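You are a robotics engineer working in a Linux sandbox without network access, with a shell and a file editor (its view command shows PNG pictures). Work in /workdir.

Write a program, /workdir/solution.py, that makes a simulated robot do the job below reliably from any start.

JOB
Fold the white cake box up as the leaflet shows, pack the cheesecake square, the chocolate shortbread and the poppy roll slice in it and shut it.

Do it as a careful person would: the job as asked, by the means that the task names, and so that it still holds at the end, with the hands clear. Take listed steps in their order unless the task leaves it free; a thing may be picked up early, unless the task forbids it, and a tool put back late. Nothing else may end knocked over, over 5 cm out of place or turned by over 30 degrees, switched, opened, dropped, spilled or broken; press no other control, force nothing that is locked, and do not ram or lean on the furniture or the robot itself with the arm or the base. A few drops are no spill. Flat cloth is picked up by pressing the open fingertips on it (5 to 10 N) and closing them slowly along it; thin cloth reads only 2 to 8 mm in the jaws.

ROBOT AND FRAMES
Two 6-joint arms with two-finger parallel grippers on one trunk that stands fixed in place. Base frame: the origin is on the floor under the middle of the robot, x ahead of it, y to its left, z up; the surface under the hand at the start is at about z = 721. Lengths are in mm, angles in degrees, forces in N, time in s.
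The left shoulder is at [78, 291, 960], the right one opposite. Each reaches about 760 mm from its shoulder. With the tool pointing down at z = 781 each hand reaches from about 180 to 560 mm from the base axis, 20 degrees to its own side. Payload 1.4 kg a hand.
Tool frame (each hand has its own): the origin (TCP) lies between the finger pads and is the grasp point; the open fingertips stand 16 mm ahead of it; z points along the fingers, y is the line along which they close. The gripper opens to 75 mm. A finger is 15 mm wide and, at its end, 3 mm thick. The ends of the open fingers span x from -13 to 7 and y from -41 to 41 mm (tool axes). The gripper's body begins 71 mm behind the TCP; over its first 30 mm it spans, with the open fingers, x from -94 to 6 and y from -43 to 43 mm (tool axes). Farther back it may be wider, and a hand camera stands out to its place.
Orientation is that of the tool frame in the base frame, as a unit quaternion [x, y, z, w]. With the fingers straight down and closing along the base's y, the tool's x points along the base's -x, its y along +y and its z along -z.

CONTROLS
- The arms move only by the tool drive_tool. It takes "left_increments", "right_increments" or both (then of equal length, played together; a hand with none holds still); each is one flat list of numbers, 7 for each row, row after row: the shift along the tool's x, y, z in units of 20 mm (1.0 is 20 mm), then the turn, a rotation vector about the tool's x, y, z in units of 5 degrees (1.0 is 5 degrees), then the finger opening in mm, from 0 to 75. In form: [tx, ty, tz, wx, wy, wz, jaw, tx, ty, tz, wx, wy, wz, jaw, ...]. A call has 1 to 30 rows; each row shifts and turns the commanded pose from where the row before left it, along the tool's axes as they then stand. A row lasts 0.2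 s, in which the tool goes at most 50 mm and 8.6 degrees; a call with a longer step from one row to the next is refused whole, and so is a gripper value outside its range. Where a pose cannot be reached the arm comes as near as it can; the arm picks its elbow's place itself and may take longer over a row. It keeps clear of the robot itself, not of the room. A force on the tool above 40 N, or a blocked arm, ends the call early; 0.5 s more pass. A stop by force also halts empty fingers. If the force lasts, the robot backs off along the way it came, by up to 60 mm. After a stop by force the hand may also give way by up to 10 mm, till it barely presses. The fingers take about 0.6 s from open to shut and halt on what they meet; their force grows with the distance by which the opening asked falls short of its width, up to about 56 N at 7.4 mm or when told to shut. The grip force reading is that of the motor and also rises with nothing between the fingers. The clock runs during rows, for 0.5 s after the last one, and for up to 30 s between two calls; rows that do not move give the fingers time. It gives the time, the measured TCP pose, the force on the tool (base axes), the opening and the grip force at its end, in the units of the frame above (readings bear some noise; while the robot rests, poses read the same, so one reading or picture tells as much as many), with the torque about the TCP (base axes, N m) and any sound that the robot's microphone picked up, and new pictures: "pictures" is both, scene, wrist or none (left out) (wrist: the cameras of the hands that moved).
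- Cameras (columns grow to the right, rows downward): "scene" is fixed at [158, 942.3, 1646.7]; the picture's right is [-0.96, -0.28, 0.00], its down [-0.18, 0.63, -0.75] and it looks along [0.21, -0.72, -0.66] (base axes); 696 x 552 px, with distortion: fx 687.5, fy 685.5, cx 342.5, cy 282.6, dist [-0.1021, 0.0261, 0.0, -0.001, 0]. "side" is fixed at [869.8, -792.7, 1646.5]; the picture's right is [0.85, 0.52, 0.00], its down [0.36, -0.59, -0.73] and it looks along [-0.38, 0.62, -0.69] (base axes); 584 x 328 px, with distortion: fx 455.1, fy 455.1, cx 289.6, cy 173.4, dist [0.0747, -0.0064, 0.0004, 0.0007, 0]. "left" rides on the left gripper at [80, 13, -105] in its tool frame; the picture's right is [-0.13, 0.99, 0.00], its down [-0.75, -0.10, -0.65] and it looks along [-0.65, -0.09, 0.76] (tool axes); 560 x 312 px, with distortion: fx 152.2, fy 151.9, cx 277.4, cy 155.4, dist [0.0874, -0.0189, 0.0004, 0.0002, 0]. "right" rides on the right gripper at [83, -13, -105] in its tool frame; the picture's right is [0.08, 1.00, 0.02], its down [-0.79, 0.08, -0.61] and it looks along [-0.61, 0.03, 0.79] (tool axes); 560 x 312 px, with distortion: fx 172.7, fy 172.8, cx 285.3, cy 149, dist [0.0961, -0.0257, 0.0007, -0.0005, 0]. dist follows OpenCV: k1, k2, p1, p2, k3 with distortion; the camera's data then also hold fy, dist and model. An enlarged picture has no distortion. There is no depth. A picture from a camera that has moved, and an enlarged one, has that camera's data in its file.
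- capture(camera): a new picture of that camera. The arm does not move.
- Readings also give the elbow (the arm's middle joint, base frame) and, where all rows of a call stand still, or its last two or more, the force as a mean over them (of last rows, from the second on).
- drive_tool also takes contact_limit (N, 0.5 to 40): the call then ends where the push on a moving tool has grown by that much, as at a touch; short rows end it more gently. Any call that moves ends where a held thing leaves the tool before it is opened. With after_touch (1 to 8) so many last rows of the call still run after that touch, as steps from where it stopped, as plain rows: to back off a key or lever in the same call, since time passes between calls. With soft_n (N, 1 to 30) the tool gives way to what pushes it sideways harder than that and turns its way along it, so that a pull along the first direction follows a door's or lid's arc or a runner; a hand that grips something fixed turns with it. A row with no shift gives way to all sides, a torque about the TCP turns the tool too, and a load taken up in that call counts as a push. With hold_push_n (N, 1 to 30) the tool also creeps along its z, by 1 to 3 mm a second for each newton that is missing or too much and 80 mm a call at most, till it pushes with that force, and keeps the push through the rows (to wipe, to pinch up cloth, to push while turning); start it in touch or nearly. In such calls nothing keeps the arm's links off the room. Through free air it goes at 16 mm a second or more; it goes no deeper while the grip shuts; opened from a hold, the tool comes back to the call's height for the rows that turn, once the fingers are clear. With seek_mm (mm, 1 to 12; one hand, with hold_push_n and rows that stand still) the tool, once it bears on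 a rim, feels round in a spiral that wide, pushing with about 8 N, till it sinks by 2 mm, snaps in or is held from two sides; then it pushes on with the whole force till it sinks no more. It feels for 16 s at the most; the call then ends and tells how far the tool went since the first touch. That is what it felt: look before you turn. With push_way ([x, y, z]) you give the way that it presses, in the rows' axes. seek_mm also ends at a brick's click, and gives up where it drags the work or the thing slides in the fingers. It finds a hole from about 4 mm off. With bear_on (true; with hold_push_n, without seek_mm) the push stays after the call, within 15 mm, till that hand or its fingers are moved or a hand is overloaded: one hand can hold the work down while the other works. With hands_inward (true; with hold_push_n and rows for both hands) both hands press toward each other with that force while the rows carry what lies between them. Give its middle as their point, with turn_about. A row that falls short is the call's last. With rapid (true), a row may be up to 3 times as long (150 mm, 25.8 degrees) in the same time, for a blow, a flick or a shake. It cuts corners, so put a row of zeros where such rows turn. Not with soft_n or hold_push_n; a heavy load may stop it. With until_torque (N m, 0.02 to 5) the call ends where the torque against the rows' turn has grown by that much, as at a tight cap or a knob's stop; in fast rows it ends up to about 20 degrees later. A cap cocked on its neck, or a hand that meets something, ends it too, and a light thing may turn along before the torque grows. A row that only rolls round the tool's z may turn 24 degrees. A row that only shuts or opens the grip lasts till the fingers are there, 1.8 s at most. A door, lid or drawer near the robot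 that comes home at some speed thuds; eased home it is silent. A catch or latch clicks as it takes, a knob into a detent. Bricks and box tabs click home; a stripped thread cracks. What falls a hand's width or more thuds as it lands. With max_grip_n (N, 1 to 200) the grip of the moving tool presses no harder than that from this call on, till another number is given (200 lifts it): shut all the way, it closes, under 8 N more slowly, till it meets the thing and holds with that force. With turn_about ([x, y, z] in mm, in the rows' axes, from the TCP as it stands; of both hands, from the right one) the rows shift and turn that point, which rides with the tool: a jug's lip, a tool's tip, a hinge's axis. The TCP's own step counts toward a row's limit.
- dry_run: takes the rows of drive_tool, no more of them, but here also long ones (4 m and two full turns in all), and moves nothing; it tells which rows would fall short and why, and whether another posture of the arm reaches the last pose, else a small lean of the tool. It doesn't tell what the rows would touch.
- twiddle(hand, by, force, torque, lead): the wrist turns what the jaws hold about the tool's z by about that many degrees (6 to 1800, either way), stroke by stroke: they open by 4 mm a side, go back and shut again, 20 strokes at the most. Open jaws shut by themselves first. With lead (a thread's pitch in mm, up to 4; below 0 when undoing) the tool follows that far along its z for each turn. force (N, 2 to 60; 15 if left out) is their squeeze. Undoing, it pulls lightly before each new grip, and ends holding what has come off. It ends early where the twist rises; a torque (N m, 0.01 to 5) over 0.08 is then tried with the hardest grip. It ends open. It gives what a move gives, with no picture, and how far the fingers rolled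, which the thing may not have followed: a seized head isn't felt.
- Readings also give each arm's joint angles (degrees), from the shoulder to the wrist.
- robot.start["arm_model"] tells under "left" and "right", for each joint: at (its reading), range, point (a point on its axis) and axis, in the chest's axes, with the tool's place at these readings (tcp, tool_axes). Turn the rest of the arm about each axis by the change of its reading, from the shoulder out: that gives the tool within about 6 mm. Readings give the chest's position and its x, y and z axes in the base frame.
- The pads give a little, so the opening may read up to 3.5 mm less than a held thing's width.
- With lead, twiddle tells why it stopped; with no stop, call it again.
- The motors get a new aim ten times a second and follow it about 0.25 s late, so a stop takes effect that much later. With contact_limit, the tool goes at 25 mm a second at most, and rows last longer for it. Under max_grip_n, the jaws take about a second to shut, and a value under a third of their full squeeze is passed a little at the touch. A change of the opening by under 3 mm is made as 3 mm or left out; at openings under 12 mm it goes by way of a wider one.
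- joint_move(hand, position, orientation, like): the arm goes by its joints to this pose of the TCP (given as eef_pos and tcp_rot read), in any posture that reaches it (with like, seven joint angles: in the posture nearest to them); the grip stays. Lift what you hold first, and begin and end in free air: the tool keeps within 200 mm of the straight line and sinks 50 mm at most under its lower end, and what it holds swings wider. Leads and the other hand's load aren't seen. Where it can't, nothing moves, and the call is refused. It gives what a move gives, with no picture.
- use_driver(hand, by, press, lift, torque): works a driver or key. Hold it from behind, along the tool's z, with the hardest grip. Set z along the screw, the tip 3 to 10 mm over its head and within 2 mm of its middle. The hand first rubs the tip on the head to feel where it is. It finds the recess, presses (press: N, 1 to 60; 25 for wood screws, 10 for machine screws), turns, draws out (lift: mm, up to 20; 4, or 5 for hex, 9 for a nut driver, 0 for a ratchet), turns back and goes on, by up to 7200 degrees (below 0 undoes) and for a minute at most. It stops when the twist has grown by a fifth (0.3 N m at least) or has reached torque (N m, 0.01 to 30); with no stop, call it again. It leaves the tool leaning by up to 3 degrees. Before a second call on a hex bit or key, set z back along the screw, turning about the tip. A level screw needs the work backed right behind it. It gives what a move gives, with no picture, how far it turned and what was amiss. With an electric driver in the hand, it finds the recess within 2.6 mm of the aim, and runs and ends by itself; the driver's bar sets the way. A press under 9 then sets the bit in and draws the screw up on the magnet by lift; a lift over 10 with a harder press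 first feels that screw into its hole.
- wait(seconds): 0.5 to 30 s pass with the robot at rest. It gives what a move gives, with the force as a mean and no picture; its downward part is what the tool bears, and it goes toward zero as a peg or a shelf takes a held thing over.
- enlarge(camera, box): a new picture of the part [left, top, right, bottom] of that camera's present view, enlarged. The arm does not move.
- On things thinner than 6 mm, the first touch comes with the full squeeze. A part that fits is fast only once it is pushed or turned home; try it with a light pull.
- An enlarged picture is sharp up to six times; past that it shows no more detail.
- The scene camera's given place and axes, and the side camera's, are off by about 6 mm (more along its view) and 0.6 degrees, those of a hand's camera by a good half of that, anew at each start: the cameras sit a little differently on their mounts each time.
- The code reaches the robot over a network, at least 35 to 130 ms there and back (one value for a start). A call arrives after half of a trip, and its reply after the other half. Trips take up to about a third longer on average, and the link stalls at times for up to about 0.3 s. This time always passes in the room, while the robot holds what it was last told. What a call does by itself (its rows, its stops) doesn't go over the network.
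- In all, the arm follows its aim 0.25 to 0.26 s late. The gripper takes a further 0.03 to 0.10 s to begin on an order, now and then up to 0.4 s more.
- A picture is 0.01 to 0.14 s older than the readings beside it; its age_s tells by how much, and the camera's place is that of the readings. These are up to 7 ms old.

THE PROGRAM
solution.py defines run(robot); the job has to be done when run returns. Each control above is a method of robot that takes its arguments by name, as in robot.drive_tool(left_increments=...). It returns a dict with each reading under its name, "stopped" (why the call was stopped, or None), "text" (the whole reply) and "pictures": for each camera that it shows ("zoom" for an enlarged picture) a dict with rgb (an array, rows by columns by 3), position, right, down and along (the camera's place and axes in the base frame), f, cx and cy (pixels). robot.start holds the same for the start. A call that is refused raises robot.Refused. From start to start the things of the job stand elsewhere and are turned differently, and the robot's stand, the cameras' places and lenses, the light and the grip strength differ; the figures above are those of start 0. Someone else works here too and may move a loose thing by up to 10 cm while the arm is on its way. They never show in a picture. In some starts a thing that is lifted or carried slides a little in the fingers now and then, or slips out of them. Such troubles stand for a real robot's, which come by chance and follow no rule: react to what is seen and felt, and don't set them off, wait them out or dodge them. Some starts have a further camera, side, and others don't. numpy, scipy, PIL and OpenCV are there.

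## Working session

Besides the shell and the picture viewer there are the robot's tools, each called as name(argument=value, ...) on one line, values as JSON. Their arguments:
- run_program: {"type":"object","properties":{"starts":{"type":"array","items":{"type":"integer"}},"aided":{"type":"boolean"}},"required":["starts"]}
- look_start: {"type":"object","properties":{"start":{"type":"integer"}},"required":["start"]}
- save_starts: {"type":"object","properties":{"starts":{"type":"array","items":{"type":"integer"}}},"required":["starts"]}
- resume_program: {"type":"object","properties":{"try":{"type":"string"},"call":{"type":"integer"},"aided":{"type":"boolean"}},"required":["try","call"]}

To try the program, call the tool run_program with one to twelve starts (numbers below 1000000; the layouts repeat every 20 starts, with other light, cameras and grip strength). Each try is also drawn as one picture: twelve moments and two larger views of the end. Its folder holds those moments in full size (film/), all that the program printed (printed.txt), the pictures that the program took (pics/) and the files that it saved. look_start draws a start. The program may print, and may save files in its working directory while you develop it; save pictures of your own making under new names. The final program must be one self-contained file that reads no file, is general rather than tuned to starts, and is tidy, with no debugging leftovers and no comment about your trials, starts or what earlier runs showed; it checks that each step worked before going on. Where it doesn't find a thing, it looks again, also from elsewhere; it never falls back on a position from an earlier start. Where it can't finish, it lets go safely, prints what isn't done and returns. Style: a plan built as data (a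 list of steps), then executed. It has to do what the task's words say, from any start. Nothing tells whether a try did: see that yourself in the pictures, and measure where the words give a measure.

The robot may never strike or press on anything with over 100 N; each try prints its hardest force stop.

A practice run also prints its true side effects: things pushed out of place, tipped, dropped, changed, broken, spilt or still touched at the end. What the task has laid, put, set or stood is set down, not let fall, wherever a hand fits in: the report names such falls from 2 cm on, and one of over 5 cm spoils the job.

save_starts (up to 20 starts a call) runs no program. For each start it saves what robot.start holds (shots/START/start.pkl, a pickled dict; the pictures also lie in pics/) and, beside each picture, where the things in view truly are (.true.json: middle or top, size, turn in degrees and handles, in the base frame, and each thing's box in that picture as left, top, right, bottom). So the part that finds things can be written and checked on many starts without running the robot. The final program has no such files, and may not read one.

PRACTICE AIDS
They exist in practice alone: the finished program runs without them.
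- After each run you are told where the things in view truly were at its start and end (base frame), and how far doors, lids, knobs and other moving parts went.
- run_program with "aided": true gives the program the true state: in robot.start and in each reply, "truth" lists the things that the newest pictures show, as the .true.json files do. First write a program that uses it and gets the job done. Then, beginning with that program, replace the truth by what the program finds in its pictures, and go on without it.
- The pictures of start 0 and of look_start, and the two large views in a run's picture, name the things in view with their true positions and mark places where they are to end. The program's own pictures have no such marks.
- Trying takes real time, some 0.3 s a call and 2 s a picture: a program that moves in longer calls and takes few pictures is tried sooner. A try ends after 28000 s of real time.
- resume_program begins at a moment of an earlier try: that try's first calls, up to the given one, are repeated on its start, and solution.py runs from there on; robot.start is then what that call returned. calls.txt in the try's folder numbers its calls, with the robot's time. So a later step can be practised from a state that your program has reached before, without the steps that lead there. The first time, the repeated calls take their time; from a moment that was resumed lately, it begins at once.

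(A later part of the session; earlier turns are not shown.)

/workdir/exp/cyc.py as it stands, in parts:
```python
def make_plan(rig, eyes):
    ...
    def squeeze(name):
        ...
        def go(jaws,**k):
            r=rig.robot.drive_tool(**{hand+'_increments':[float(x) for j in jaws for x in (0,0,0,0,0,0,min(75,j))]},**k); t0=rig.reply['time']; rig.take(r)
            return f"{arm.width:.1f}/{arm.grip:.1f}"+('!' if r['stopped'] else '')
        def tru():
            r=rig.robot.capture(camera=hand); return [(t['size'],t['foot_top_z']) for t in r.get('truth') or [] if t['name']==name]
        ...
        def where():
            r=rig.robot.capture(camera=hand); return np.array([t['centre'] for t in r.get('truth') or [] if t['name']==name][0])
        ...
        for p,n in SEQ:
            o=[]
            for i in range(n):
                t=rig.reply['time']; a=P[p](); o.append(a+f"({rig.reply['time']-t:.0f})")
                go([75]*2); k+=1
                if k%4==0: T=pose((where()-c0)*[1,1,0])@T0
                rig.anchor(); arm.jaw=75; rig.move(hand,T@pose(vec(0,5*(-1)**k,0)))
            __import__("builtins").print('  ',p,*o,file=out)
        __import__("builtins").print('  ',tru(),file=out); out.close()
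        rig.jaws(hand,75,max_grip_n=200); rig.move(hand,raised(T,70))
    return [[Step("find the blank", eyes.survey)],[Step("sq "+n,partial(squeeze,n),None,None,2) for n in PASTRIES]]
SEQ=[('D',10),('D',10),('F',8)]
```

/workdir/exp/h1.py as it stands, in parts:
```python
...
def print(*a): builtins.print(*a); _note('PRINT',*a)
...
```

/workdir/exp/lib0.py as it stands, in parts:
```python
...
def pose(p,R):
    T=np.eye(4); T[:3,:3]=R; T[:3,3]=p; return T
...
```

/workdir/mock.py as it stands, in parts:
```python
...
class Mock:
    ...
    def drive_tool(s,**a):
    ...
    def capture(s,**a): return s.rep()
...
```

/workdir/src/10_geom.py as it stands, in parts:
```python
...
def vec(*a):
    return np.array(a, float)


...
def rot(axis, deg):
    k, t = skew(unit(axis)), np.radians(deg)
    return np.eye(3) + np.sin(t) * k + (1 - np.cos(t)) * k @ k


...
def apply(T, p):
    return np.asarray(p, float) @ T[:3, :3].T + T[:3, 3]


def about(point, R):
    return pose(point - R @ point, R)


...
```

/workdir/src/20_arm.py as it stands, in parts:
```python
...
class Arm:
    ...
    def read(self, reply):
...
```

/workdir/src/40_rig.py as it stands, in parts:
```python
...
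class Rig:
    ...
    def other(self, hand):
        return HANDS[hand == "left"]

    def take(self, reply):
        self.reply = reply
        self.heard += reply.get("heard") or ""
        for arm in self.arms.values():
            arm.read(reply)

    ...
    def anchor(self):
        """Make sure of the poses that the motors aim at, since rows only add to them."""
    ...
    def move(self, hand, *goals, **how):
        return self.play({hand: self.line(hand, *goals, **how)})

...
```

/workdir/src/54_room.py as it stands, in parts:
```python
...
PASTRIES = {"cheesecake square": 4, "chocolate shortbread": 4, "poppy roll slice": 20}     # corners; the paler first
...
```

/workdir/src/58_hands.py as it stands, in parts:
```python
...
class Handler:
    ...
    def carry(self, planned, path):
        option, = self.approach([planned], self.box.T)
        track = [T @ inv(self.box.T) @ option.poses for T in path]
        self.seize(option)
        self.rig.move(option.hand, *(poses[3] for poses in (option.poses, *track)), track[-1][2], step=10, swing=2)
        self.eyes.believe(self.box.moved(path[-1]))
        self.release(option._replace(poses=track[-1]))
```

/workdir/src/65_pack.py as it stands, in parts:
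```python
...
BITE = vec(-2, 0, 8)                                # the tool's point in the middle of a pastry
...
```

```bash
cd /workdir; cat runs/099_*/cyc.txt | grep -v '^   \[' | cut -c1-150
```

```text
cheesecake square left 20 46.2 [([48.0, 48.0, 22.0], [726.0, 752.0])]
   D 42.2/3.8(3) 42.2/4.0(3) 45.6/2.1(3) 43.3/2.8(3) 42.2/3.4(3) 42.2/3.3(3) 42.2/3.5(3) 42.2/4.2(3) 42.2/3.5(3) 42.2/3.0(3)
   D 42.2/3.9(3) 42.2/3.5(3) 42.2/3.2(3) 42.2/3.0(3) 42.2/3.5(3) 42.2/3.3(3) 42.2/3.7(3) 42.2/3.3(3) 42.2/3.2(3) 42.2/3.9(3)
   F 41.4/4.0(5) 43.7/2.4(5) 42.2/2.3(6) 40.7/3.1(5) 39.1/2.8!(6) 40.3/1.9(6) 39.1/1.4!(5) 37.6/2.8(4)
chocolate shortbread left 32 48.5 [([52.0, 52.0, 21.0], [726.0, 747.0])]
   D 46.0/16.1(3) 44.5/5.6(3) 45.2/3.7(3) 45.2/4.2(3) 44.8/3.1(3) 43.7/8.6(3) 44.8/2.7(3) 45.2/3.2(3) 45.2/2.6(3) 45.2/2.6(3)
   D 45.2/3.1(3) 45.2/3.3(3) 45.2/3.8(3) 45.2/3.0(3) 45.2/3.8(3) 45.2/3.6(3) 45.2/4.0(3) 45.2/3.2(3) 48.6/3.1(3) 46.4/2.7(3)
   F 45.2/3.5(5) 45.2/3.4(5) 45.2/3.0(5) 45.2/3.5(4) 44.1/4.5(4) 44.5/4.5(6) 46.0/2.8(6) 42.2/3.0(5)
poppy roll slice right 20 49.4 [([51.0, 51.0, 21.0], [728.0, 749.0])]
   D 44.8/2.5(3) 44.5/2.9(3) 43.7/3.5(3) 43.7/2.6(3) 43.7/3.1(3) 43.7/3.8(3) 43.7/3.2(3) 43.7/3.7(3) 43.7/3.0(3) 43.7/3.6(3)
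   D 43.7/3.4(3) 43.7/2.8(3) 43.7/3.3(3) 43.7/3.4(3) 43.7/3.6(3) 43.7/3.7(3) 43.7/3.5(3) 43.7/2.7(3) 43.7/3.6(3) 43.7/3.5(3)
   F 41.8/0.5!(6) 39.9/3.2!(5) 39.9/3.2!(5) 42.2/1.9(5) 42.6/0.5(5) 42.2/1.2!(5) 41.4/2.0!(4) 42.2/0.7!(5)
cheesecake square left 48 52.5 [([53.0, 53.0, 22.0], [717.0, 741.0])]
   D 46.3/0.2!(4) 45.1/1.4!(3) 45.6/1.4(3) 45.6/0.9(3) 45.6/1.3!(3) 45.6/1.1(3) 45.6/2.7(3) 46.1/0.0!(3) 45.6/0.6(3) 46.8/0.6(3)
   D 46.8/0.0!(3) 45.1/1.5(3) 45.6/1.6(3) 46.8/1.7(3) 47.0/0.3!(3) 45.6/0.6(3) 46.8/0.2!(3) 47.5/0.1(3) 45.4/1.5(3) 45.6/1.4(3)
   F 47.0/2.3(5) 45.1/1.2(5) 45.8/0.2(5) 43.7/1.5(5) 45.1/1.4(6) 45.4/0.7!(6) 45.6/0.9(5) 45.4/1.4(5)
chocolate shortbread left 44 47.9 [([50.0, 50.0, 21.0], [719.0, 740.0])]
   D 45.6/1.6(3) 43.4/2.0(3) 43.4/2.3(3) 43.4/2.2(3) 44.4/2.3(3) 42.2/2.3(3) 44.4/2.1(3) 42.2/3.3(3) 41.8/4.8!(4) 43.4/2.0(3)
   D 43.4/3.0(3) 42.2/3.3(3) 42.2/3.2(3) 42.2/3.5(3) 42.2/3.6(3) 42.5/3.2(3) 48.5/2.3(3) 42.0/3.1(3) 42.2/4.1(3) 42.5/3.9(3)
   F 42.5/3.6(5) 39.8/4.7!(5) 42.7/2.6(6) 42.0/2.9(6) 43.4/1.5(5) 41.3/3.3(5) 41.8/2.7!(5) 39.8/2.1!(5)
poppy roll slice right 0 50.5 [([52.0, 52.0, 21.0], [717.0, 741.0])]
   D 44.9/2.5(3) 43.9/3.0!(3) 45.4/9.3(3) 42.0/3.1!(3) 43.4/2.1!(4) 42.0/3.2!(3) 43.4/1.8!(3) 43.7/11.0(3) 42.0/3.1!(3) 42.0/2.9!(3)
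   D 43.4/1.7!(3) 42.0/2.6!(3) 43.4/1.8!(3) 42.0/3.3!(3) 43.4/2.0!(3) 42.0/2.4!(3) 43.4/2.2!(3) 42.0/3.1!(3) 43.4/1.8!(3) 42.0/2.8!(3)
   F 45.1/4.5!(5) 41.8/2.9!(5) 40.8/4.2!(5) 41.5/3.2(5) 42.0/3.1!(5) 43.7/0.9!(6) 41.8/1.2(5) 44.4/1.6!(4)
cheesecake square left 40 50.0 [([53.0, 53.0, 22.0], [717.0, 741.0])]
   D 45.5/3.7(3) 45.6/3.2(3) 46.5/2.5(3) 45.4/3.3(3) 45.4/3.8(3) 45.4/3.8(3) 45.4/3.5(3) 45.2/3.5(3) 45.2/3.6(3) 45.4/3.3(3)
   D 45.4/3.7(3) 45.6/4.1(3) 45.4/4.2(3) 45.4/2.6(3) 48.9/1.7(3) 46.8/2.2(3) 46.5/3.1(3) 46.3/2.7(3) 45.6/5.2(3) 45.4/3.2(3)
   F 45.2/3.7(4) 44.4/3.9(5) 44.9/3.9(5) 46.8/2.2(4) 46.3/3.2(5) 46.6/2.5(5) 45.1/3.9(6) 45.2/3.0(5)
chocolate shortbread left 40 47.3 [([50.0, 50.0, 21.0], [719.0, 740.0])]
   D 42.0/4.2(4) 42.6/5.0(3) 42.6/4.5(3) 42.6/4.7(3) 42.0/4.2(3) 43.7/2.3(3) 44.9/2.3(3) 43.7/2.6(3) 43.7/2.7(3) 43.5/3.0(3)
   D 42.6/4.8(3) 43.0/6.2(3) 43.5/3.0(4) 43.5/2.5(3) 44.4/2.5(3) 43.3/7.6(3) 43.1/3.5(4) 44.7/2.4(3) 43.5/3.4(3) 43.7/3.0(3)
   F 44.1/2.4(5) 42.4/3.7(5) 40.3/2.4(5) 38.6/2.8(5) 40.5/1.1!(6) 40.3/0.6(5) 40.3/0.0(5) 39.2/1.2(5)
poppy roll slice right 0 49.5 [([52.0, 52.0, 21.0], [717.0, 741.0])]
   D 46.3/2.1(3) 44.7/2.7(3) 44.9/8.4(3) 43.5/3.4!(4) 43.3/5.9(3) 44.2/3.7(3) 44.9/2.0(3) 44.7/5.5(3) 44.8/2.6(3) 44.2/4.2(3)
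   D 44.2/3.8(3) 44.9/1.9(3) 44.2/3.6(3) 44.7/2.6(3) 44.1/4.7(3) 44.2/4.6(3) 44.1/2.8(3) 44.7/2.5(3) 44.0/8.7(3) 44.8/1.8(3)
   F 41.6/5.7!(5) 40.9/3.9!(6) 40.7/4.0!(6) 42.4/2.7!(5) 42.8/2.1(5) 41.9/3.2!(6) 41.6/3.3!(6) 41.9/2.6!(5)
cheesecake square left 48 48.3 [([50.0, 50.0, 23.0], [724.0, 747.0])]
   D 45.8/1.6(3) 43.7/3.4(3) 48.4/2.8(3) 45.8/2.3(3) 45.8/2.8(3) 43.8/3.4(3) 45.9/2.7(3) 45.8/2.3(3) 43.7/3.6(3) 43.7/3.3(3)
   D 44.5/3.3(3) 45.8/2.1(3) 43.7/3.6(3) 43.7/4.0(3) 45.5/1.6(3) 43.6/2.9(3) 47.5/2.5(3) 43.7/3.0(3) 45.6/1.2(3) 43.7/4.1(3)
   F 47.5/3.0(5) 48.5/3.9(5) 47.5/2.8(5) 43.4/3.6(5) 41.7/5.9(4) 43.2/4.6(5) 45.8/2.0(5) 42.2/5.3(6)
chocolate shortbread left 36 51.3 [([54.0, 54.0, 20.0], [722.0, 743.0])]
   D 48.2/3.3(3) 48.1/3.0(3) 48.1/3.2(3) 47.8/3.9(3) 49.7/3.0(3) 47.5/4.7(3) 48.2/3.3(3) 47.7/7.8(3) 47.2/4.3(3) 47.2/4.0(3)
   D 47.7/3.9(3) 46.0/5.3(3) 47.7/3.5(3) 47.2/4.0(3) 48.1/3.1(3) 48.1/3.5(3) 48.1/3.3(3) 48.1/3.3(3) 48.1/3.5(3) 48.0/3.3(3)
   F 47.8/3.5(5) 47.2/4.2(6) 49.9/2.3(5) 45.9/5.4(5) 47.3/3.3(5) 47.2/4.0(5) 51.7/2.0(4) 46.1/5.1(5)
poppy roll slice right 32 51.8 [([54.0, 54.0, 22.0], [722.0, 744.0])]
   D 48.0/2.5(3) 47.7/2.6(3) 47.3/5.0(3) 47.1/3.1(3) 47.8/2.5(3) 47.6/3.0(3) 46.7/2.9(3) 46.8/2.7(3) 46.8/3.1(3) 47.6/2.5(3)
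   D 46.7/2.7(3) 47.5/2.4(3) 47.7/2.2(3) 47.3/2.6(3) 47.8/2.6(3) 46.9/3.1(3) 46.8/2.7(3) 47.6/2.4(3) 46.7/2.7(3) 47.3/2.1(3)
   F 48.5/2.0(5) 46.5/3.1(5) 44.7/3.5(5) 46.1/2.2(5) 43.9/4.3!(5) 43.4/4.4!(5) 43.4/4.2!(5) 45.2/2.3!(6)
```

```bash
cd /workdir; cp exp/cyc.py exp/poll.py; python3 - <<'E'
s=open('exp/poll.py').read()
a=s.index("        P={'D'"); b=s.index("        k=0")
s=s[:a]+'''        def poll(j,n=20,**k):
            t0=rig.reply['time']
            r=rig.robot.drive_tool(**{hand+'_increments':[0.02,0,0,0,0,0,float(j)]},**k); o=[]
            for i in range(n):
                o.append(f"{r['time']-t0:.1f}:{r[hand+'_width']:.1f}/{r[hand+'_grasp_force']:.0f}"); r=rig.robot.capture(camera=rig.other(hand))
            return ' '.join(o)+'\\n    '
        P={'D':lambda: poll(W-6,max_grip_n=3),'A':lambda: poll(0,max_grip_n=2),'E':lambda: poll(W-6,max_grip_n=7),'G':lambda: poll(W-6,max_grip_n=1)}
'''+s[b:]
s=s.replace("for n in PASTRIES]]","for n in list(PASTRIES)[:1]]]")
s=s[:s.index("SEQ=[")]+"SEQ=[('D',3),('A',3),('G',2),('E',2)]\n"
open('exp/poll.py','w').write(s)
E
X=poll ./mk 'calls=1500'
```

```text
(no output)
```

run_program(starts=[190], aided=true)

```text
start 190: the program ran to its end; ended at 154 s after 106 calls; force stops 0; side effects: none; picture: runs/100_start190/film.png
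truly, at the start (base frame, mm): white cake box middle [365.0, 168.0, 718.0], turned 164.0 degrees; cheesecake square middle [557.0, 148.0, 729.0], turned -171.0 degrees; white cake box inside top [364.0, 167.0, 719.0], turned 164.0 degrees; chocolate shortbread middle [514.0, -57.0, 730.0], turned -109.0 degrees; poppy roll slice middle [434.0, -184.0, 729.0], turned 0.0 degrees; white cake box right side middle [257.0, 199.0, 718.0], turned to 0.0 degrees (shut 90.0, open 0.0); white cake box back wall middle [332.0, 57.0, 718.0], turned to -0.0 degrees (shut 90.0, open 0.0); white cake box front wall middle [397.0, 279.0, 718.0], turned to -0.0 degrees (shut 90.0, open 0.0); white cake box left side middle [472.0, 136.0, 718.0], turned to 0.0 degrees (shut 90.0, open 0.0); white cake box right back ear middle [225.0, 89.0, 718.0], turned to 0.0 degrees (shut 90.0, open 0.0); folded daffodil napkin middle [464.0, -571.0, 832.0], turned 45.0 degrees; white cake box wall top middle [405.0, 306.0, 718.0], turned to -0.0 degrees (shut 90.0, open 0.0); white cake box right front ear middle [290.0, 311.0, 718.0], turned to -0.0 degrees (shut 90.0, open 0.0); fork middle [77.0, -498.0, 764.0], turned -15.0 degrees; white cake box left back ear middle [440.0, 26.0, 718.0], turned to 0.0 degrees (shut 90.0, open 0.0); white cake box left front ear middle [505.0, 248.0, 718.0], turned to -0.0 degrees (shut 90.0, open 0.0)
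truly, at the end (base frame, mm): white cake box middle [365.0, 168.0, 718.0], turned 164.0 degrees; cheesecake square middle [560.0, 147.0, 728.0], turned -172.0 degrees; white cake box inside top [364.0, 167.0, 719.0], turned 164.0 degrees; chocolate shortbread middle [514.0, -57.0, 730.0], turned -109.0 degrees; poppy roll slice middle [434.0, -184.0, 729.0], turned 0.0 degrees; white cake box right front ear middle [290.0, 311.0, 718.0], turned to -0.0 degrees (shut 90.0, open 0.0); white cake box right side middle [257.0, 199.0, 718.0], turned to 0.0 degrees (shut 90.0, open 0.0); white cake box front wall middle [397.0, 279.0, 718.0], turned to -0.0 degrees (shut 90.0, open 0.0); white cake box wall top middle [405.0, 306.0, 718.0], turned to -0.0 degrees (shut 90.0, open 0.0); white cake box inner wall middle [413.0, 333.0, 718.0], turned to -0.0 degrees (shut 90.0, open 0.0); fork middle [77.0, -498.0, 764.0], turned -15.0 degrees; white cake box lid flap middle [271.0, -154.0, 718.0], turned to 0.0 degrees (shut 90.0, open 0.0); white cake box right back ear middle [225.0, 89.0, 718.0], turned to 0.0 degrees (shut 90.0, open 0.0); folded daffodil napkin middle [464.0, -571.0, 832.0], turned 45.0 degrees; white cake box left front ear middle [505.0, 248.0, 718.0], turned to -0.0 degrees (shut 90.0, open 0.0); white cake box back wall middle [332.0, 57.0, 718.0], turned to -0.0 degrees (shut 90.0, open 0.0)
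truly, parts that move: white cake box right side turns from 90 (shut) to 0 (open) degrees: 0 at the start, 0 to 0 on the way, 0 at the end; white cake box back wall turns from 90 (shut) to 0 (open) degrees: -0 at the start, -0 to -0 on the way, -0 at the end; white cake box front wall turns from 90 (shut) to 0 (open) degrees: -0 at the start, -0 to -0 on the way, -0 at the end; white cake box left side turns from 90 (shut) to 0 (open) degrees: 0 at the start, 0 to 0 on the way, 0 at the end; white cake box right back ear turns from 90 (shut) to 0 (open) degrees: 0 at the start, 0 to 0 on the way, 0 at the end; white cake box wall top turns from 90 (shut) to 0 (open) degrees: -0 at the start, -0 to -0 on the way, -0 at the end; white cake box right front ear turns from 90 (shut) to 0 (open) degrees: -0 at the start, -0 to -0 on the way, -0 at the end; white cake box left back ear turns from 90 (shut) to 0 (open) degrees: 0 at the start, 0 to 0 on the way, 0 at the end
Trouble on trying to sq cheesecake square: 'time'
Trouble on trying to sq cheesecake square: 'time'
Stopped, since 2 tries to sq cheesecake square have failed. Not done: sq cheesecake square
```

```bash
cd /workdir; cat runs/100_*/cyc.txt | cut -c1-300
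```

```text
cheesecake square left 48 52.9 [([53.0, 53.0, 22.0], [717.0, 741.0])]
cheesecake square left 46 52.9 [([53.0, 53.0, 22.0], [717.0, 739.0])]
```

```bash
cd /workdir && python3 - <<'E'
s=open('exp/cyc.py').read()
a=s.index("        P={'D'"); b=s.index("        __import__(\"builtins\").print('  ',tru()")
s=s[:a]+'''        def carry(j):
            o=''
            for dz in (-.5,-.1,.6):
                r=rig.robot.drive_tool(**{hand+'_increments':[*map(float,-dz/3*T[2,:3]),0,0,0,float(j)]*3}); rig.take(r); o+='!' if r['stopped'] else ''
            return f">{arm.width:.1f}/{arm.grip:.1f}"+o
        k=0
        for p,n in SEQ:
            o=[]
            for i in range(n):
                go([75],max_grip_n=200 if p=='R' else LIM)
                a=go([W-DEP]*3,max_grip_n=LIM); b=carry(W-DEP)
                o.append(a+(b if abs(float(a[:a.index('/')])-arm.width)>.5 or '!' in b else ''))
                go([75]*2); k+=1
                if k%4==0: T=pose((where()-c0)*[1,1,0])@T0
                rig.anchor(); arm.jaw=75; rig.move(hand,about(apply(T,BITE),rot(Z,4*(-1)**(k//2)))@T@pose(vec(0,3*(-1)**k,0)))
            __import__("builtins").print('  ',p,*o,file=out)
'''+s[b:]
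s=s[:s.index("SEQ=[")]+"SEQ=[('P',10),('R',10)]; LIM=2.5; DEP=6\n"
open('exp/cyc.py','w').write(s)
E
X=cyc ./mk 'calls=1500'
```

```text
(no output)
```

run_program(starts=[190,166,270,30], aided=true)

```text
start 190: the program ran to its end; ended at 846 s after 682 calls; force stops 0; side effects: cb cheesecake broken; cb poppy broken; picture: runs/101_start190/film.png
truly, at the start (base frame, mm): white cake box middle [365.0, 168.0, 718.0], turned 164.0 degrees; cheesecake square middle [557.0, 148.0, 729.0], turned -171.0 degrees; white cake box inside top [364.0, 167.0, 719.0], turned 164.0 degrees; chocolate shortbread middle [514.0, -57.0, 730.0], turned -109.0 degrees; poppy roll slice middle [434.0, -184.0, 729.0], turned 0.0 degrees; white cake box right side middle [257.0, 199.0, 718.0], turned to 0.0 degrees (shut 90.0, open 0.0); white cake box back wall middle [332.0, 57.0, 718.0], turned to -0.0 degrees (shut 90.0, open 0.0); white cake box front wall middle [397.0, 279.0, 718.0], turned to -0.0 degrees (shut 90.0, open 0.0); white cake box left side middle [472.0, 136.0, 718.0], turned to 0.0 degrees (shut 90.0, open 0.0); white cake box right back ear middle [225.0, 89.0, 718.0], turned to 0.0 degrees (shut 90.0, open 0.0); folded daffodil napkin middle [464.0, -571.0, 832.0], turned 45.0 degrees; white cake box wall top middle [405.0, 306.0, 718.0], turned to -0.0 degrees (shut 90.0, open 0.0); white cake box right front ear middle [290.0, 311.0, 718.0], turned to -0.0 degrees (shut 90.0, open 0.0); fork middle [77.0, -498.0, 764.0], turned -15.0 degrees; white cake box left back ear middle [440.0, 26.0, 718.0], turned to 0.0 degrees (shut 90.0, open 0.0); white cake box left front ear middle [505.0, 248.0, 718.0], turned to -0.0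 degrees (shut 90.0, open 0.0)
truly, at the end (base frame, mm): white cake box middle [365.0, 168.0, 718.0], turned 164.0 degrees; cheesecake square middle [585.0, 151.0, 728.0], turned -173.0 degrees; white cake box inside top [364.0, 167.0, 719.0], turned 164.0 degrees; chocolate shortbread middle [535.0, -64.0, 730.0], turned -112.0 degrees; poppy roll slice middle [452.0, -183.0, 729.0], turned -14.0 degrees; white cake box right front ear middle [290.0, 311.0, 718.0], turned to -0.0 degrees (shut 90.0, open 0.0); white cake box right side middle [257.0, 199.0, 718.0], turned to 0.0 degrees (shut 90.0, open 0.0); white cake box wall top middle [405.0, 306.0, 718.0], turned to -0.0 degrees (shut 90.0, open 0.0); white cake box front wall middle [397.0, 279.0, 718.0], turned to -0.0 degrees (shut 90.0, open 0.0); white cake box inner wall middle [413.0, 333.0, 718.0], turned to -0.0 degrees (shut 90.0, open 0.0); fork middle [77.0, -498.0, 764.0], turned -15.0 degrees; white cake box lid flap middle [271.0, -154.0, 718.0], turned to 0.0 degrees (shut 90.0, open 0.0); folded daffodil napkin middle [464.0, -571.0, 832.0], turned 45.0 degrees; white cake box right back ear middle [225.0, 89.0, 718.0], turned to 0.0 degrees (shut 90.0, open 0.0); white cake box left front ear middle [505.0, 248.0, 718.0], turned to -0.0 degrees (shut 90.0, open 0.0); white cake box lid middle [301.0, -51.0, 718.0], turned to 0.0 degrees (shut 90.0, open 0.0)
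truly, parts that move: white cake box right side turns from 90 (shut) to 0 (open) degrees: 0 at the start, 0 to 0 on the way, 0 at the end; white cake box back wall turns from 90 (shut) to 0 (open) degrees: -0 at the start, -0 to -0 on the way, -0 at the end; white cake box front wall turns from 90 (shut) to 0 (open) degrees: -0 at the start, -0 to -0 on the way, -0 at the end; white cake box left side turns from 90 (shut) to 0 (open) degrees: 0 at the start, 0 to 0 on the way, 0 at the end; white cake box right back ear turns from 90 (shut) to 0 (open) degrees: 0 at the start, 0 to 0 on the way, 0 at the end; white cake box wall top turns from 90 (shut) to 0 (open) degrees: -0 at the start, -0 to -0 on the way, -0 at the end; white cake box right front ear turns from 90 (shut) to 0 (open) degrees: -0 at the start, -0 to -0 on the way, -0 at the end; white cake box left back ear turns from 90 (shut) to 0 (open) degrees: 0 at the start, 0 to 0 on the way, 0 at the end
The box is folded, packed and shut.

start 166: the program ran to its end; ended at 796 s after 680 calls; force stops 0; side effects: none; picture: runs/101_start166/film.png
truly, at the start (base frame, mm): white cake box middle [329.0, -12.0, 727.0], turned -179.0 degrees; cheesecake square middle [522.0, -16.0, 739.0], turned 129.0 degrees; white cake box inside top [329.0, -13.0, 728.0], turned -179.0 degrees; chocolate shortbread middle [519.0, 185.0, 737.0], turned -122.0 degrees; poppy roll slice middle [567.0, -105.0, 739.0], turned -83.0 degrees; white cake box back wall middle [332.0, -128.0, 727.0], turned to -0.0 degrees (shut 90.0, open 0.0); white cake box left back ear middle [444.0, -124.0, 727.0], turned to 0.0 degrees (shut 90.0, open 0.0); white cake box lid middle [335.0, -240.0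, 727.0], turned to 0.0 degrees (shut 90.0, open 0.0); white cake box left lid wing middle [438.0, -241.0, 727.0], turned to 0.0 degrees (shut 90.0, open 0.0); white cake box right back ear middle [220.0, -130.0, 727.0], turned to 0.0 degrees (shut 90.0, open 0.0); white cake box right lid wing middle [232.0, -246.0, 727.0], turned to 0.0 degrees (shut 90.0, open 0.0); white cake box left side middle [441.0, -9.0, 727.0], turned to 0.0 degrees (shut 90.0, open 0.0); white cake box inner wall middle [325.0, 160.0, 727.0], turned to -0.0 degrees (shut 90.0, open 0.0); white cake box wall top middle [326.0, 132.0, 727.0], turned to -0.0 degrees (shut 90.0, open 0.0); white cake box front wall middle [327.0, 104.0, 727.0], turned to -0.0 degrees (shut 90.0, open 0.0); white cake box lid flap middle [337.0, -348.0, 727.0], turned to 0.0 degrees (shut 90.0, open 0.0)
truly, at the end (base frame, mm): white cake box middle [329.0, -12.0, 727.0], turned -179.0 degrees; cheesecake square middle [506.0, -18.0, 739.0], turned 126.0 degrees; white cake box inside top [329.0, -13.0, 728.0], turned -179.0 degrees; chocolate shortbread middle [519.0, 172.0, 737.0], turned -125.0 degrees; poppy roll slice middle [577.0, -117.0, 739.0], turned -79.0 degrees; white cake box lid flap middle [337.0, -348.0, 727.0], turned to 0.0 degrees (shut 90.0, open 0.0); white cake box right lid wing middle [232.0, -246.0, 727.0], turned to 0.0 degrees (shut 90.0, open 0.0); white cake box lid middle [335.0, -240.0, 727.0], turned to 0.0 degrees (shut 90.0, open 0.0); white cake box inner wall middle [325.0, 160.0, 727.0], turned to -0.0 degrees (shut 90.0, open 0.0); white cake box left lid wing middle [438.0, -241.0, 727.0], turned to 0.0 degrees (shut 90.0, open 0.0); white cake box wall top middle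 [326.0, 132.0, 727.0], turned to -0.0 degrees (shut 90.0, open 0.0); white cake box right back ear middle [220.0, -130.0, 727.0], turned to 0.0 degrees (shut 90.0, open 0.0); fork middle [317.0, -600.0, 773.0], turned 6.0 degrees; white cake box back wall middle [332.0, -128.0, 727.0], turned to -0.0 degrees (shut 90.0, open 0.0); white cake box front wall middle [327.0, 104.0, 727.0], turned to -0.0 degrees (shut 90.0, open 0.0); white cake box right front ear middle [215.0, 102.0, 727.0], turned to -0.0 degrees (shut 90.0, open 0.0)
truly, parts that move: white cake box back wall turns from 90 (shut) to 0 (open) degrees: -0 at the start, -0 to -0 on the way, -0 at the end; white cake box left back ear turns from 90 (shut) to 0 (open) degrees: 0 at the start, 0 to 0 on the way, 0 at the end; white cake box lid turns from 90 (shut) to 0 (open) degrees: 0 at the start, 0 to 0 on the way, 0 at the end; white cake box left lid wing turns from 90 (shut) to 0 (open) degrees: 0 at the start, 0 to 0 on the way, 0 at the end; white cake box right back ear turns from 90 (shut) to 0 (open) degrees: 0 at the start, 0 to 0 on the way, 0 at the end; white cake box right lid wing turns from 90 (shut) to 0 (open) degrees: 0 at the start, 0 to 0 on the way, 0 at the end; white cake box left side turns from 90 (shut) to 0 (open) degrees: 0 at the start, 0 to 0 on the way, 0 at the end; white cake box inner wall turns from 90 (shut) to 0 (open) degrees: -0 at the start, -0 to -0 on the way, -0 at the end
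The box is folded, packed and shut.

start 270: the program ran to its end; ended at 841 s after 679 calls; force stops 0; side effects: cb cheesecake broken; cb poppy broken; picture: runs/101_start270/film.png
truly, at the start (base frame, mm): white cake box middle [365.0, 168.0, 718.0], turned 164.0 degrees; cheesecake square middle [557.0, 148.0, 729.0], turned -171.0 degrees; white cake box inside top [364.0, 167.0, 719.0], turned 164.0 degrees; chocolate shortbread middle [514.0, -57.0, 730.0], turned -109.0 degrees; poppy roll slice middle [434.0, -184.0, 729.0], turned 0.0 degrees; folded daffodil napkin middle [464.0, -571.0, 832.0], turned 45.0 degrees; white cake box right side middle [257.0, 199.0, 718.0], turned to 0.0 degrees (shut 90.0, open 0.0); white cake box back wall middle [332.0, 57.0, 718.0], turned to -0.0 degrees (shut 90.0, open 0.0); white cake box right back ear middle [225.0, 89.0, 718.0], turned to 0.0 degrees (shut 90.0, open 0.0); fork middle [77.0, -498.0, 764.0], turned -15.0 degrees; white cake box left side middle [472.0, 136.0, 718.0], turned to 0.0 degrees (shut 90.0, open 0.0); white cake box front wall middle [397.0, 279.0, 718.0], turned to -0.0 degrees (shut 90.0, open 0.0); white cake box right front ear middle [290.0, 311.0, 718.0], turned to -0.0 degrees (shut 90.0, open 0.0); white cake box left back ear middle [440.0, 26.0, 718.0], turned to 0.0 degrees (shut 90.0, open 0.0); white cake box lid middle [301.0, -51.0, 718.0], turned to 0.0 degrees (shut 90.0, open 0.0); white cake box right lid wing middle [201.0, -26.0, 718.0], turned to 0.0 degrees (shut 90.0, open 0.0)
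truly, at the end (base frame, mm): white cake box middle [365.0, 168.0, 718.0], turned 164.0 degrees; cheesecake square middle [580.0, 151.0, 728.0], turned -174.0 degrees; white cake box inside top [364.0, 167.0, 719.0], turned 164.0 degrees; chocolate shortbread middle [522.0, -62.0, 730.0], turned -113.0 degrees; poppy roll slice middle [440.0, -200.0, 728.0], turned -11.0 degrees; white cake box right front ear middle [290.0, 311.0, 718.0], turned to -0.0 degrees (shut 90.0, open 0.0); white cake box right side middle [257.0, 199.0, 718.0], turned to 0.0 degrees (shut 90.0, open 0.0); white cake box wall top middle [405.0, 306.0, 718.0], turned to -0.0 degrees (shut 90.0, open 0.0); white cake box front wall middle [397.0, 279.0, 718.0], turned to -0.0 degrees (shut 90.0, open 0.0); white cake box inner wall middle [413.0, 333.0, 718.0], turned to -0.0 degrees (shut 90.0, open 0.0); fork middle [77.0, -498.0, 764.0], turned -15.0 degrees; white cake box lid flap middle [271.0, -154.0, 718.0], turned to 0.0 degrees (shut 90.0, open 0.0); white cake box right back ear middle [225.0, 89.0, 718.0], turned to 0.0 degrees (shut 90.0, open 0.0); folded daffodil napkin middle [464.0, -571.0, 832.0], turned 45.0 degrees; white cake box left front ear middle [505.0, 248.0, 718.0], turned to -0.0 degrees (shut 90.0, open 0.0); white cake box lid middle [301.0, -51.0, 718.0], turned to 0.0 degrees (shut 90.0, open 0.0)
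truly, parts that move: white cake box right side turns from 90 (shut) to 0 (open) degrees: 0 at the start, 0 to 0 on the way, 0 at the end; white cake box back wall turns from 90 (shut) to 0 (open) degrees: -0 at the start, -0 to -0 on the way, -0 at the end; white cake box right back ear turns from 90 (shut) to 0 (open) degrees: 0 at the start, 0 to 0 on the way, 0 at the end; white cake box left side turns from 90 (shut) to 0 (open) degrees: 0 at the start, 0 to 0 on the way, 0 at the end; white cake box front wall turns from 90 (shut) to 0 (open) degrees: -0 at the start, -0 to -0 on the way, -0 at the end; white cake box right front ear turns from 90 (shut) to 0 (open) degrees: -0 at the start, -0 to -0 on the way, -0 at the end; white cake box left back ear turns from 90 (shut) to 0 (open) degrees: 0 at the start, 0 to 0 on the way, 0 at the end; white cake box lid turns from 90 (shut) to 0 (open) degrees: 0 at the start, 0 to 0 on the way, 0 at the end
The box is folded, packed and shut.

start 30: the program ran to its end; ended at 827 s after 680 calls; force stops 0; side effects: none; picture: runs/101_start30/film.png
truly, at the start (base frame, mm): white cake box middle [365.0, 168.0, 718.0], turned 164.0 degrees; cheesecake square middle [557.0, 148.0, 729.0], turned -171.0 degrees; white cake box inside top [364.0, 167.0, 719.0], turned 164.0 degrees; chocolate shortbread middle [514.0, -57.0, 730.0], turned -109.0 degrees; poppy roll slice middle [434.0, -184.0, 729.0], turned 0.0 degrees; folded daffodil napkin middle [464.0, -571.0, 832.0], turned 45.0 degrees; white cake box right side middle [257.0, 199.0, 718.0], turned to 0.0 degrees (shut 90.0, open 0.0); white cake box back wall middle [332.0, 57.0, 718.0], turned to -0.0 degrees (shut 90.0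, open 0.0); white cake box right back ear middle [225.0, 89.0, 718.0], turned to 0.0 degrees (shut 90.0, open 0.0); white cake box left side middle [472.0, 136.0, 718.0], turned to 0.0 degrees (shut 90.0, open 0.0); white cake box left back ear middle [440.0, 26.0, 718.0], turned to 0.0 degrees (shut 90.0, open 0.0); white cake box front wall middle [397.0, 279.0, 718.0], turned to -0.0 degrees (shut 90.0, open 0.0); white cake box lid middle [301.0, -51.0, 718.0], turned to 0.0 degrees (shut 90.0, open 0.0); white cake box right front ear middle [290.0, 311.0, 718.0], turned to -0.0 degrees (shut 90.0, open 0.0); white cake box right lid wing middle [201.0, -26.0, 718.0], turned to 0.0 degrees (shut 90.0, open 0.0); white cake box wall top middle [405.0, 306.0, 718.0], turned to -0.0 degrees (shut 90.0, open 0.0)
truly, at the end (base frame, mm): white cake box middle [365.0, 168.0, 718.0], turned 164.0 degrees; cheesecake square middle [596.0, 149.0, 730.0], turned -174.0 degrees; white cake box inside top [364.0, 167.0, 719.0], turned 164.0 degrees; chocolate shortbread middle [529.0, -63.0, 730.0], turned -112.0 degrees; poppy roll slice middle [442.0, -191.0, 729.0], turned -15.0 degrees; white cake box right front ear middle [290.0, 311.0, 718.0], turned to -0.0 degrees (shut 90.0, open 0.0); white cake box right side middle [257.0, 199.0, 718.0], turned to 0.0 degrees (shut 90.0, open 0.0); white cake box wall top middle [405.0, 306.0, 718.0], turned to -0.0 degrees (shut 90.0, open 0.0); white cake box front wall middle [397.0, 279.0, 718.0], turned to -0.0 degrees (shut 90.0, open 0.0); white cake box inner wall middle [413.0, 333.0, 718.0], turned to -0.0 degrees (shut 90.0, open 0.0); white cake box lid flap middle [271.0, -154.0, 718.0], turned to 0.0 degrees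 (shut 90.0, open 0.0); folded daffodil napkin middle [464.0, -571.0, 832.0], turned 45.0 degrees; white cake box right back ear middle [225.0, 89.0, 718.0], turned to 0.0 degrees (shut 90.0, open 0.0); white cake box left front ear middle [505.0, 248.0, 718.0], turned to -0.0 degrees (shut 90.0, open 0.0); white cake box lid middle [301.0, -51.0, 718.0], turned to 0.0 degrees (shut 90.0, open 0.0); white cake box left lid wing middle [399.0, -83.0, 718.0], turned to 0.0 degrees (shut 90.0, open 0.0)
truly, parts that move: white cake box right side turns from 90 (shut) to 0 (open) degrees: 0 at the start, 0 to 0 on the way, 0 at the end; white cake box back wall turns from 90 (shut) to 0 (open) degrees: -0 at the start, -0 to -0 on the way, -0 at the end; white cake box right back ear turns from 90 (shut) to 0 (open) degrees: 0 at the start, 0 to 0 on the way, 0 at the end; white cake box left side turns from 90 (shut) to 0 (open) degrees: 0 at the start, 0 to 0 on the way, 0 at the end; white cake box left back ear turns from 90 (shut) to 0 (open) degrees: 0 at the start, 0 to 0 on the way, 0 at the end; white cake box front wall turns from 90 (shut) to 0 (open) degrees: -0 at the start, -0 to -0 on the way, -0 at the end; white cake box lid turns from 90 (shut) to 0 (open) degrees: 0 at the start, 0 to 0 on the way, 0 at the end; white cake box right front ear turns from 90 (shut) to 0 (open) degrees: -0 at the start, -0 to -0 on the way, -0 at the end
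The box is folded, packed and shut.
```

```bash
cd /workdir; cat runs/101_*/cyc.txt | grep -v '^   \[' | cut -c1-190
```

```text
cheesecake square left 20 46.3 [([48.0, 48.0, 22.0], [726.0, 752.0])]
   P 42.2/3.4 41.8/4.3 42.2/5.3 44.5/1.4 41.8/4.4 43.3/2.8 42.2/4.3 41.8/4.4 41.8/4.0 42.2/3.6
   R 42.2/4.2 42.2/3.6 45.6/2.2>41.0/4.5 42.6/4.0 42.2/4.1 42.6/4.4 42.2/4.1 42.6/5.3 42.2/4.8 42.2/4.1
chocolate shortbread left 32 48.4 [([52.0, 52.0, 21.0], [726.0, 747.0])]
   P 44.8/4.5 46.4/2.7 45.6/3.9 44.5/3.7 49.0/1.6>45.2/3.3 48.6/2.7>44.5/3.9 43.7/5.0 45.6/5.4 47.5/1.2 45.2/3.7
   R 45.2/3.3 45.2/4.2 45.2/3.1 45.2/3.2 45.2/3.0 45.2/3.0 45.2/3.0 45.2/3.2 45.2/3.9 45.2/3.7
poppy roll slice right 20 49.5 [([51.0, 51.0, 21.0], [728.0, 749.0])]
   P 44.8/2.3 44.5/2.4 44.5/2.9 44.8/2.3 44.5/2.8 44.5/2.9 44.1/2.6 44.8/2.5 44.1/3.5 44.5/5.0
   R 44.5/2.7 44.5/3.0 44.8/3.0 44.5/2.7 43.7/3.0>43.7/3.2!! 44.5/2.2 44.5/2.8 44.1/4.5 44.5/2.5 44.5/2.5
cheesecake square left 46 52.9 [([53.0, 53.0, 22.0], [717.0, 741.0])]
   P 47.5/1.6 47.0/1.7!>46.8/0.6! 45.1/1.5 45.4/0.7 45.6/1.4! 45.4/1.0 46.8/1.2>46.8/0.7! 45.4/1.2 43.9/1.7!>47.0/0.4 45.6/1.0!
   R 45.4/1.1 46.8/1.7! 46.8/9.6!>45.1/1.4 45.6/1.0! 45.6/1.3 47.5/3.6!>45.4/0.9 45.6/1.0! 44.4/1.9!>47.0/0.4 45.4/1.3 47.5/0.1!>46.8/0.8
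chocolate shortbread left 44 47.5 [([50.0, 50.0, 21.0], [719.0, 740.0])]
   P 44.4/2.3 44.4/1.8 42.2/3.9 44.4/2.4 44.6/2.2 44.2/1.1 44.6/1.6>42.2/3.4 44.4/2.0 44.6/1.9 44.2/2.1
   R 44.9/2.6 44.4/1.7 44.6/2.0 43.4/1.9 47.0/1.9>42.2/3.1 44.4/1.8 43.7/2.8 43.7/2.2 42.7/7.6>42.0/4.1 44.4/1.2
poppy roll slice right 4 50.6 [([52.0, 52.0, 21.0], [717.0, 741.0])]
   P 44.9/2.2 44.6/2.2! 48.2/1.2>44.2/2.9! 44.9/3.1 45.4/5.4>44.9/2.5! 44.4/1.9! 44.9/2.1! 45.6/11.5>43.2/3.0! 45.6/6.4>44.9/2.3!!! 46.3/1.5
   R 44.6/2.5>44.4/2.5! 48.0/2.1>44.9/0.7! 42.7/1.9! 43.2/1.2! 42.0/2.5!>44.4/1.2 44.9/2.9!>44.4/0.4! 42.0/2.9!>44.9/1.2 45.1/0.6 45.1/0.7! 44.9/0.2
cheesecake square left 40 50.3 [([53.0, 53.0, 22.0], [717.0, 741.0])]
   P 46.1/7.0>45.4/2.9 47.7/2.0 47.6/2.1 47.0/1.8 47.7/2.0 44.9/1.3! 45.4/2.9 44.4/1.0! 44.7/1.3 44.2/1.9!
   R 44.7/0.0! 41.9/2.3!>44.8/3.2 44.2/1.8! 41.7/2.1!>44.1/0.6 42.6/1.8 44.2/0.9! 42.8/1.8 44.8/1.5! 42.8/1.8! 44.7/1.1!
chocolate shortbread left 40 46.8 [([50.0, 50.0, 21.0], [719.0, 740.0])]
   P 44.8/2.7 44.7/2.7 43.5/3.3 44.2/2.3 44.9/1.6 44.0/2.4 47.5/1.6 44.7/1.8 44.0/3.6 44.4/2.5
   R 42.6/4.5 44.7/2.2 44.5/2.3 43.5/2.9 47.7/1.6 44.5/1.9 44.2/3.0 44.7/2.1 42.8/3.8 44.4/2.1
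poppy roll slice right 0 49.4 [([52.0, 52.0, 21.0], [717.0, 741.0])]
   P 45.5/4.7>44.9/2.2 44.7/2.5 45.8/7.7>44.7/3.0 44.4/2.5 44.9/3.2 44.9/2.6 48.4/1.7 44.7/2.9 46.1/1.4 44.9/3.2
   R 46.3/2.2>43.7/3.4!! 44.0/1.1 41.9/2.1! 40.7/3.1!>43.5/1.5! 41.3/2.5!>44.0/2.1 43.7/1.3! 37.5/6.3!>43.3/1.1 42.6/0.7! 41.2/2.0!>43.3/1.2 43.4/0.0!
cheesecake square left 46 50.8 [([53.0, 53.0, 22.0], [717.0, 741.0])]
   P 47.3/2.1 47.6/1.6 46.2/2.3 47.6/2.4 45.6/5.3 45.6/5.3 45.4/3.8 47.6/1.6 48.2/4.3>46.8/2.6 47.3/1.7
   R 47.6/1.3 46.5/2.5 47.6/2.4 47.0/1.9 47.6/1.8 47.3/2.0 47.9/1.6 47.3/1.9 47.6/2.3 46.5/2.3
chocolate shortbread left 44 47.6 [([50.0, 50.0, 21.0], [719.0, 740.0])]
   P 44.2/2.5 44.5/2.6 46.2/1.7 44.5/1.6 44.5/2.0 44.0/2.8 42.0/4.1 44.5/2.0 43.4/2.9 44.2/2.3
   R 44.8/2.4 43.7/2.6 48.2/1.6>44.5/2.1 44.5/2.4 43.7/4.1 44.2/2.2 44.5/1.9 43.1/2.9 44.8/2.0 44.5/2.5
poppy roll slice right 0 48.9 [([52.0, 52.0, 21.0], [717.0, 741.0])]
   P 45.1/3.5 44.8/2.4 44.8/2.8 44.8/3.0 44.5/2.9 44.5/2.3 44.8/2.8 44.5/2.5 47.0/1.6>43.7/3.5 45.1/4.5
   R 44.5/2.6 44.8/3.0 43.1/5.4>42.8/4.8! 44.0/8.5>42.8/3.8! 44.8/2.6 46.2/1.4 44.8/2.5 44.8/2.5 44.5/3.0 44.5/2.5
```

```bash
cd /workdir; python3 - <<'E'
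s=open('exp/cyc.py').read()
s=s.replace("for dz in (-.5,-.1,.6):","weak=arm.grip<1.6\n            for dz in (-1,-.1,1.1):\n                if dz>0 and weak: o+=f'z{where()[2]-c0[2]:.0f}'")
s=s.replace("for p,n in SEQ:","for (LIM,DEP),n in SEQ:\n            p=LIM,DEP")
s=s.replace("go([75],max_grip_n=200 if p=='R' else LIM)\n                ","")
s=s.replace("W-DEP","max(0,W-DEP)").replace("or '!' in b else","or '!' in b or 'z' in b else")
s=s[:s.index("SEQ=[")]+"SEQ=[((1.5,11),9),((2,11),9),((2,99),9)]\n"
open('exp/cyc.py','w').write(s)
E
X=cyc ./mk 'calls=1500'
```

```text
(no output)
```

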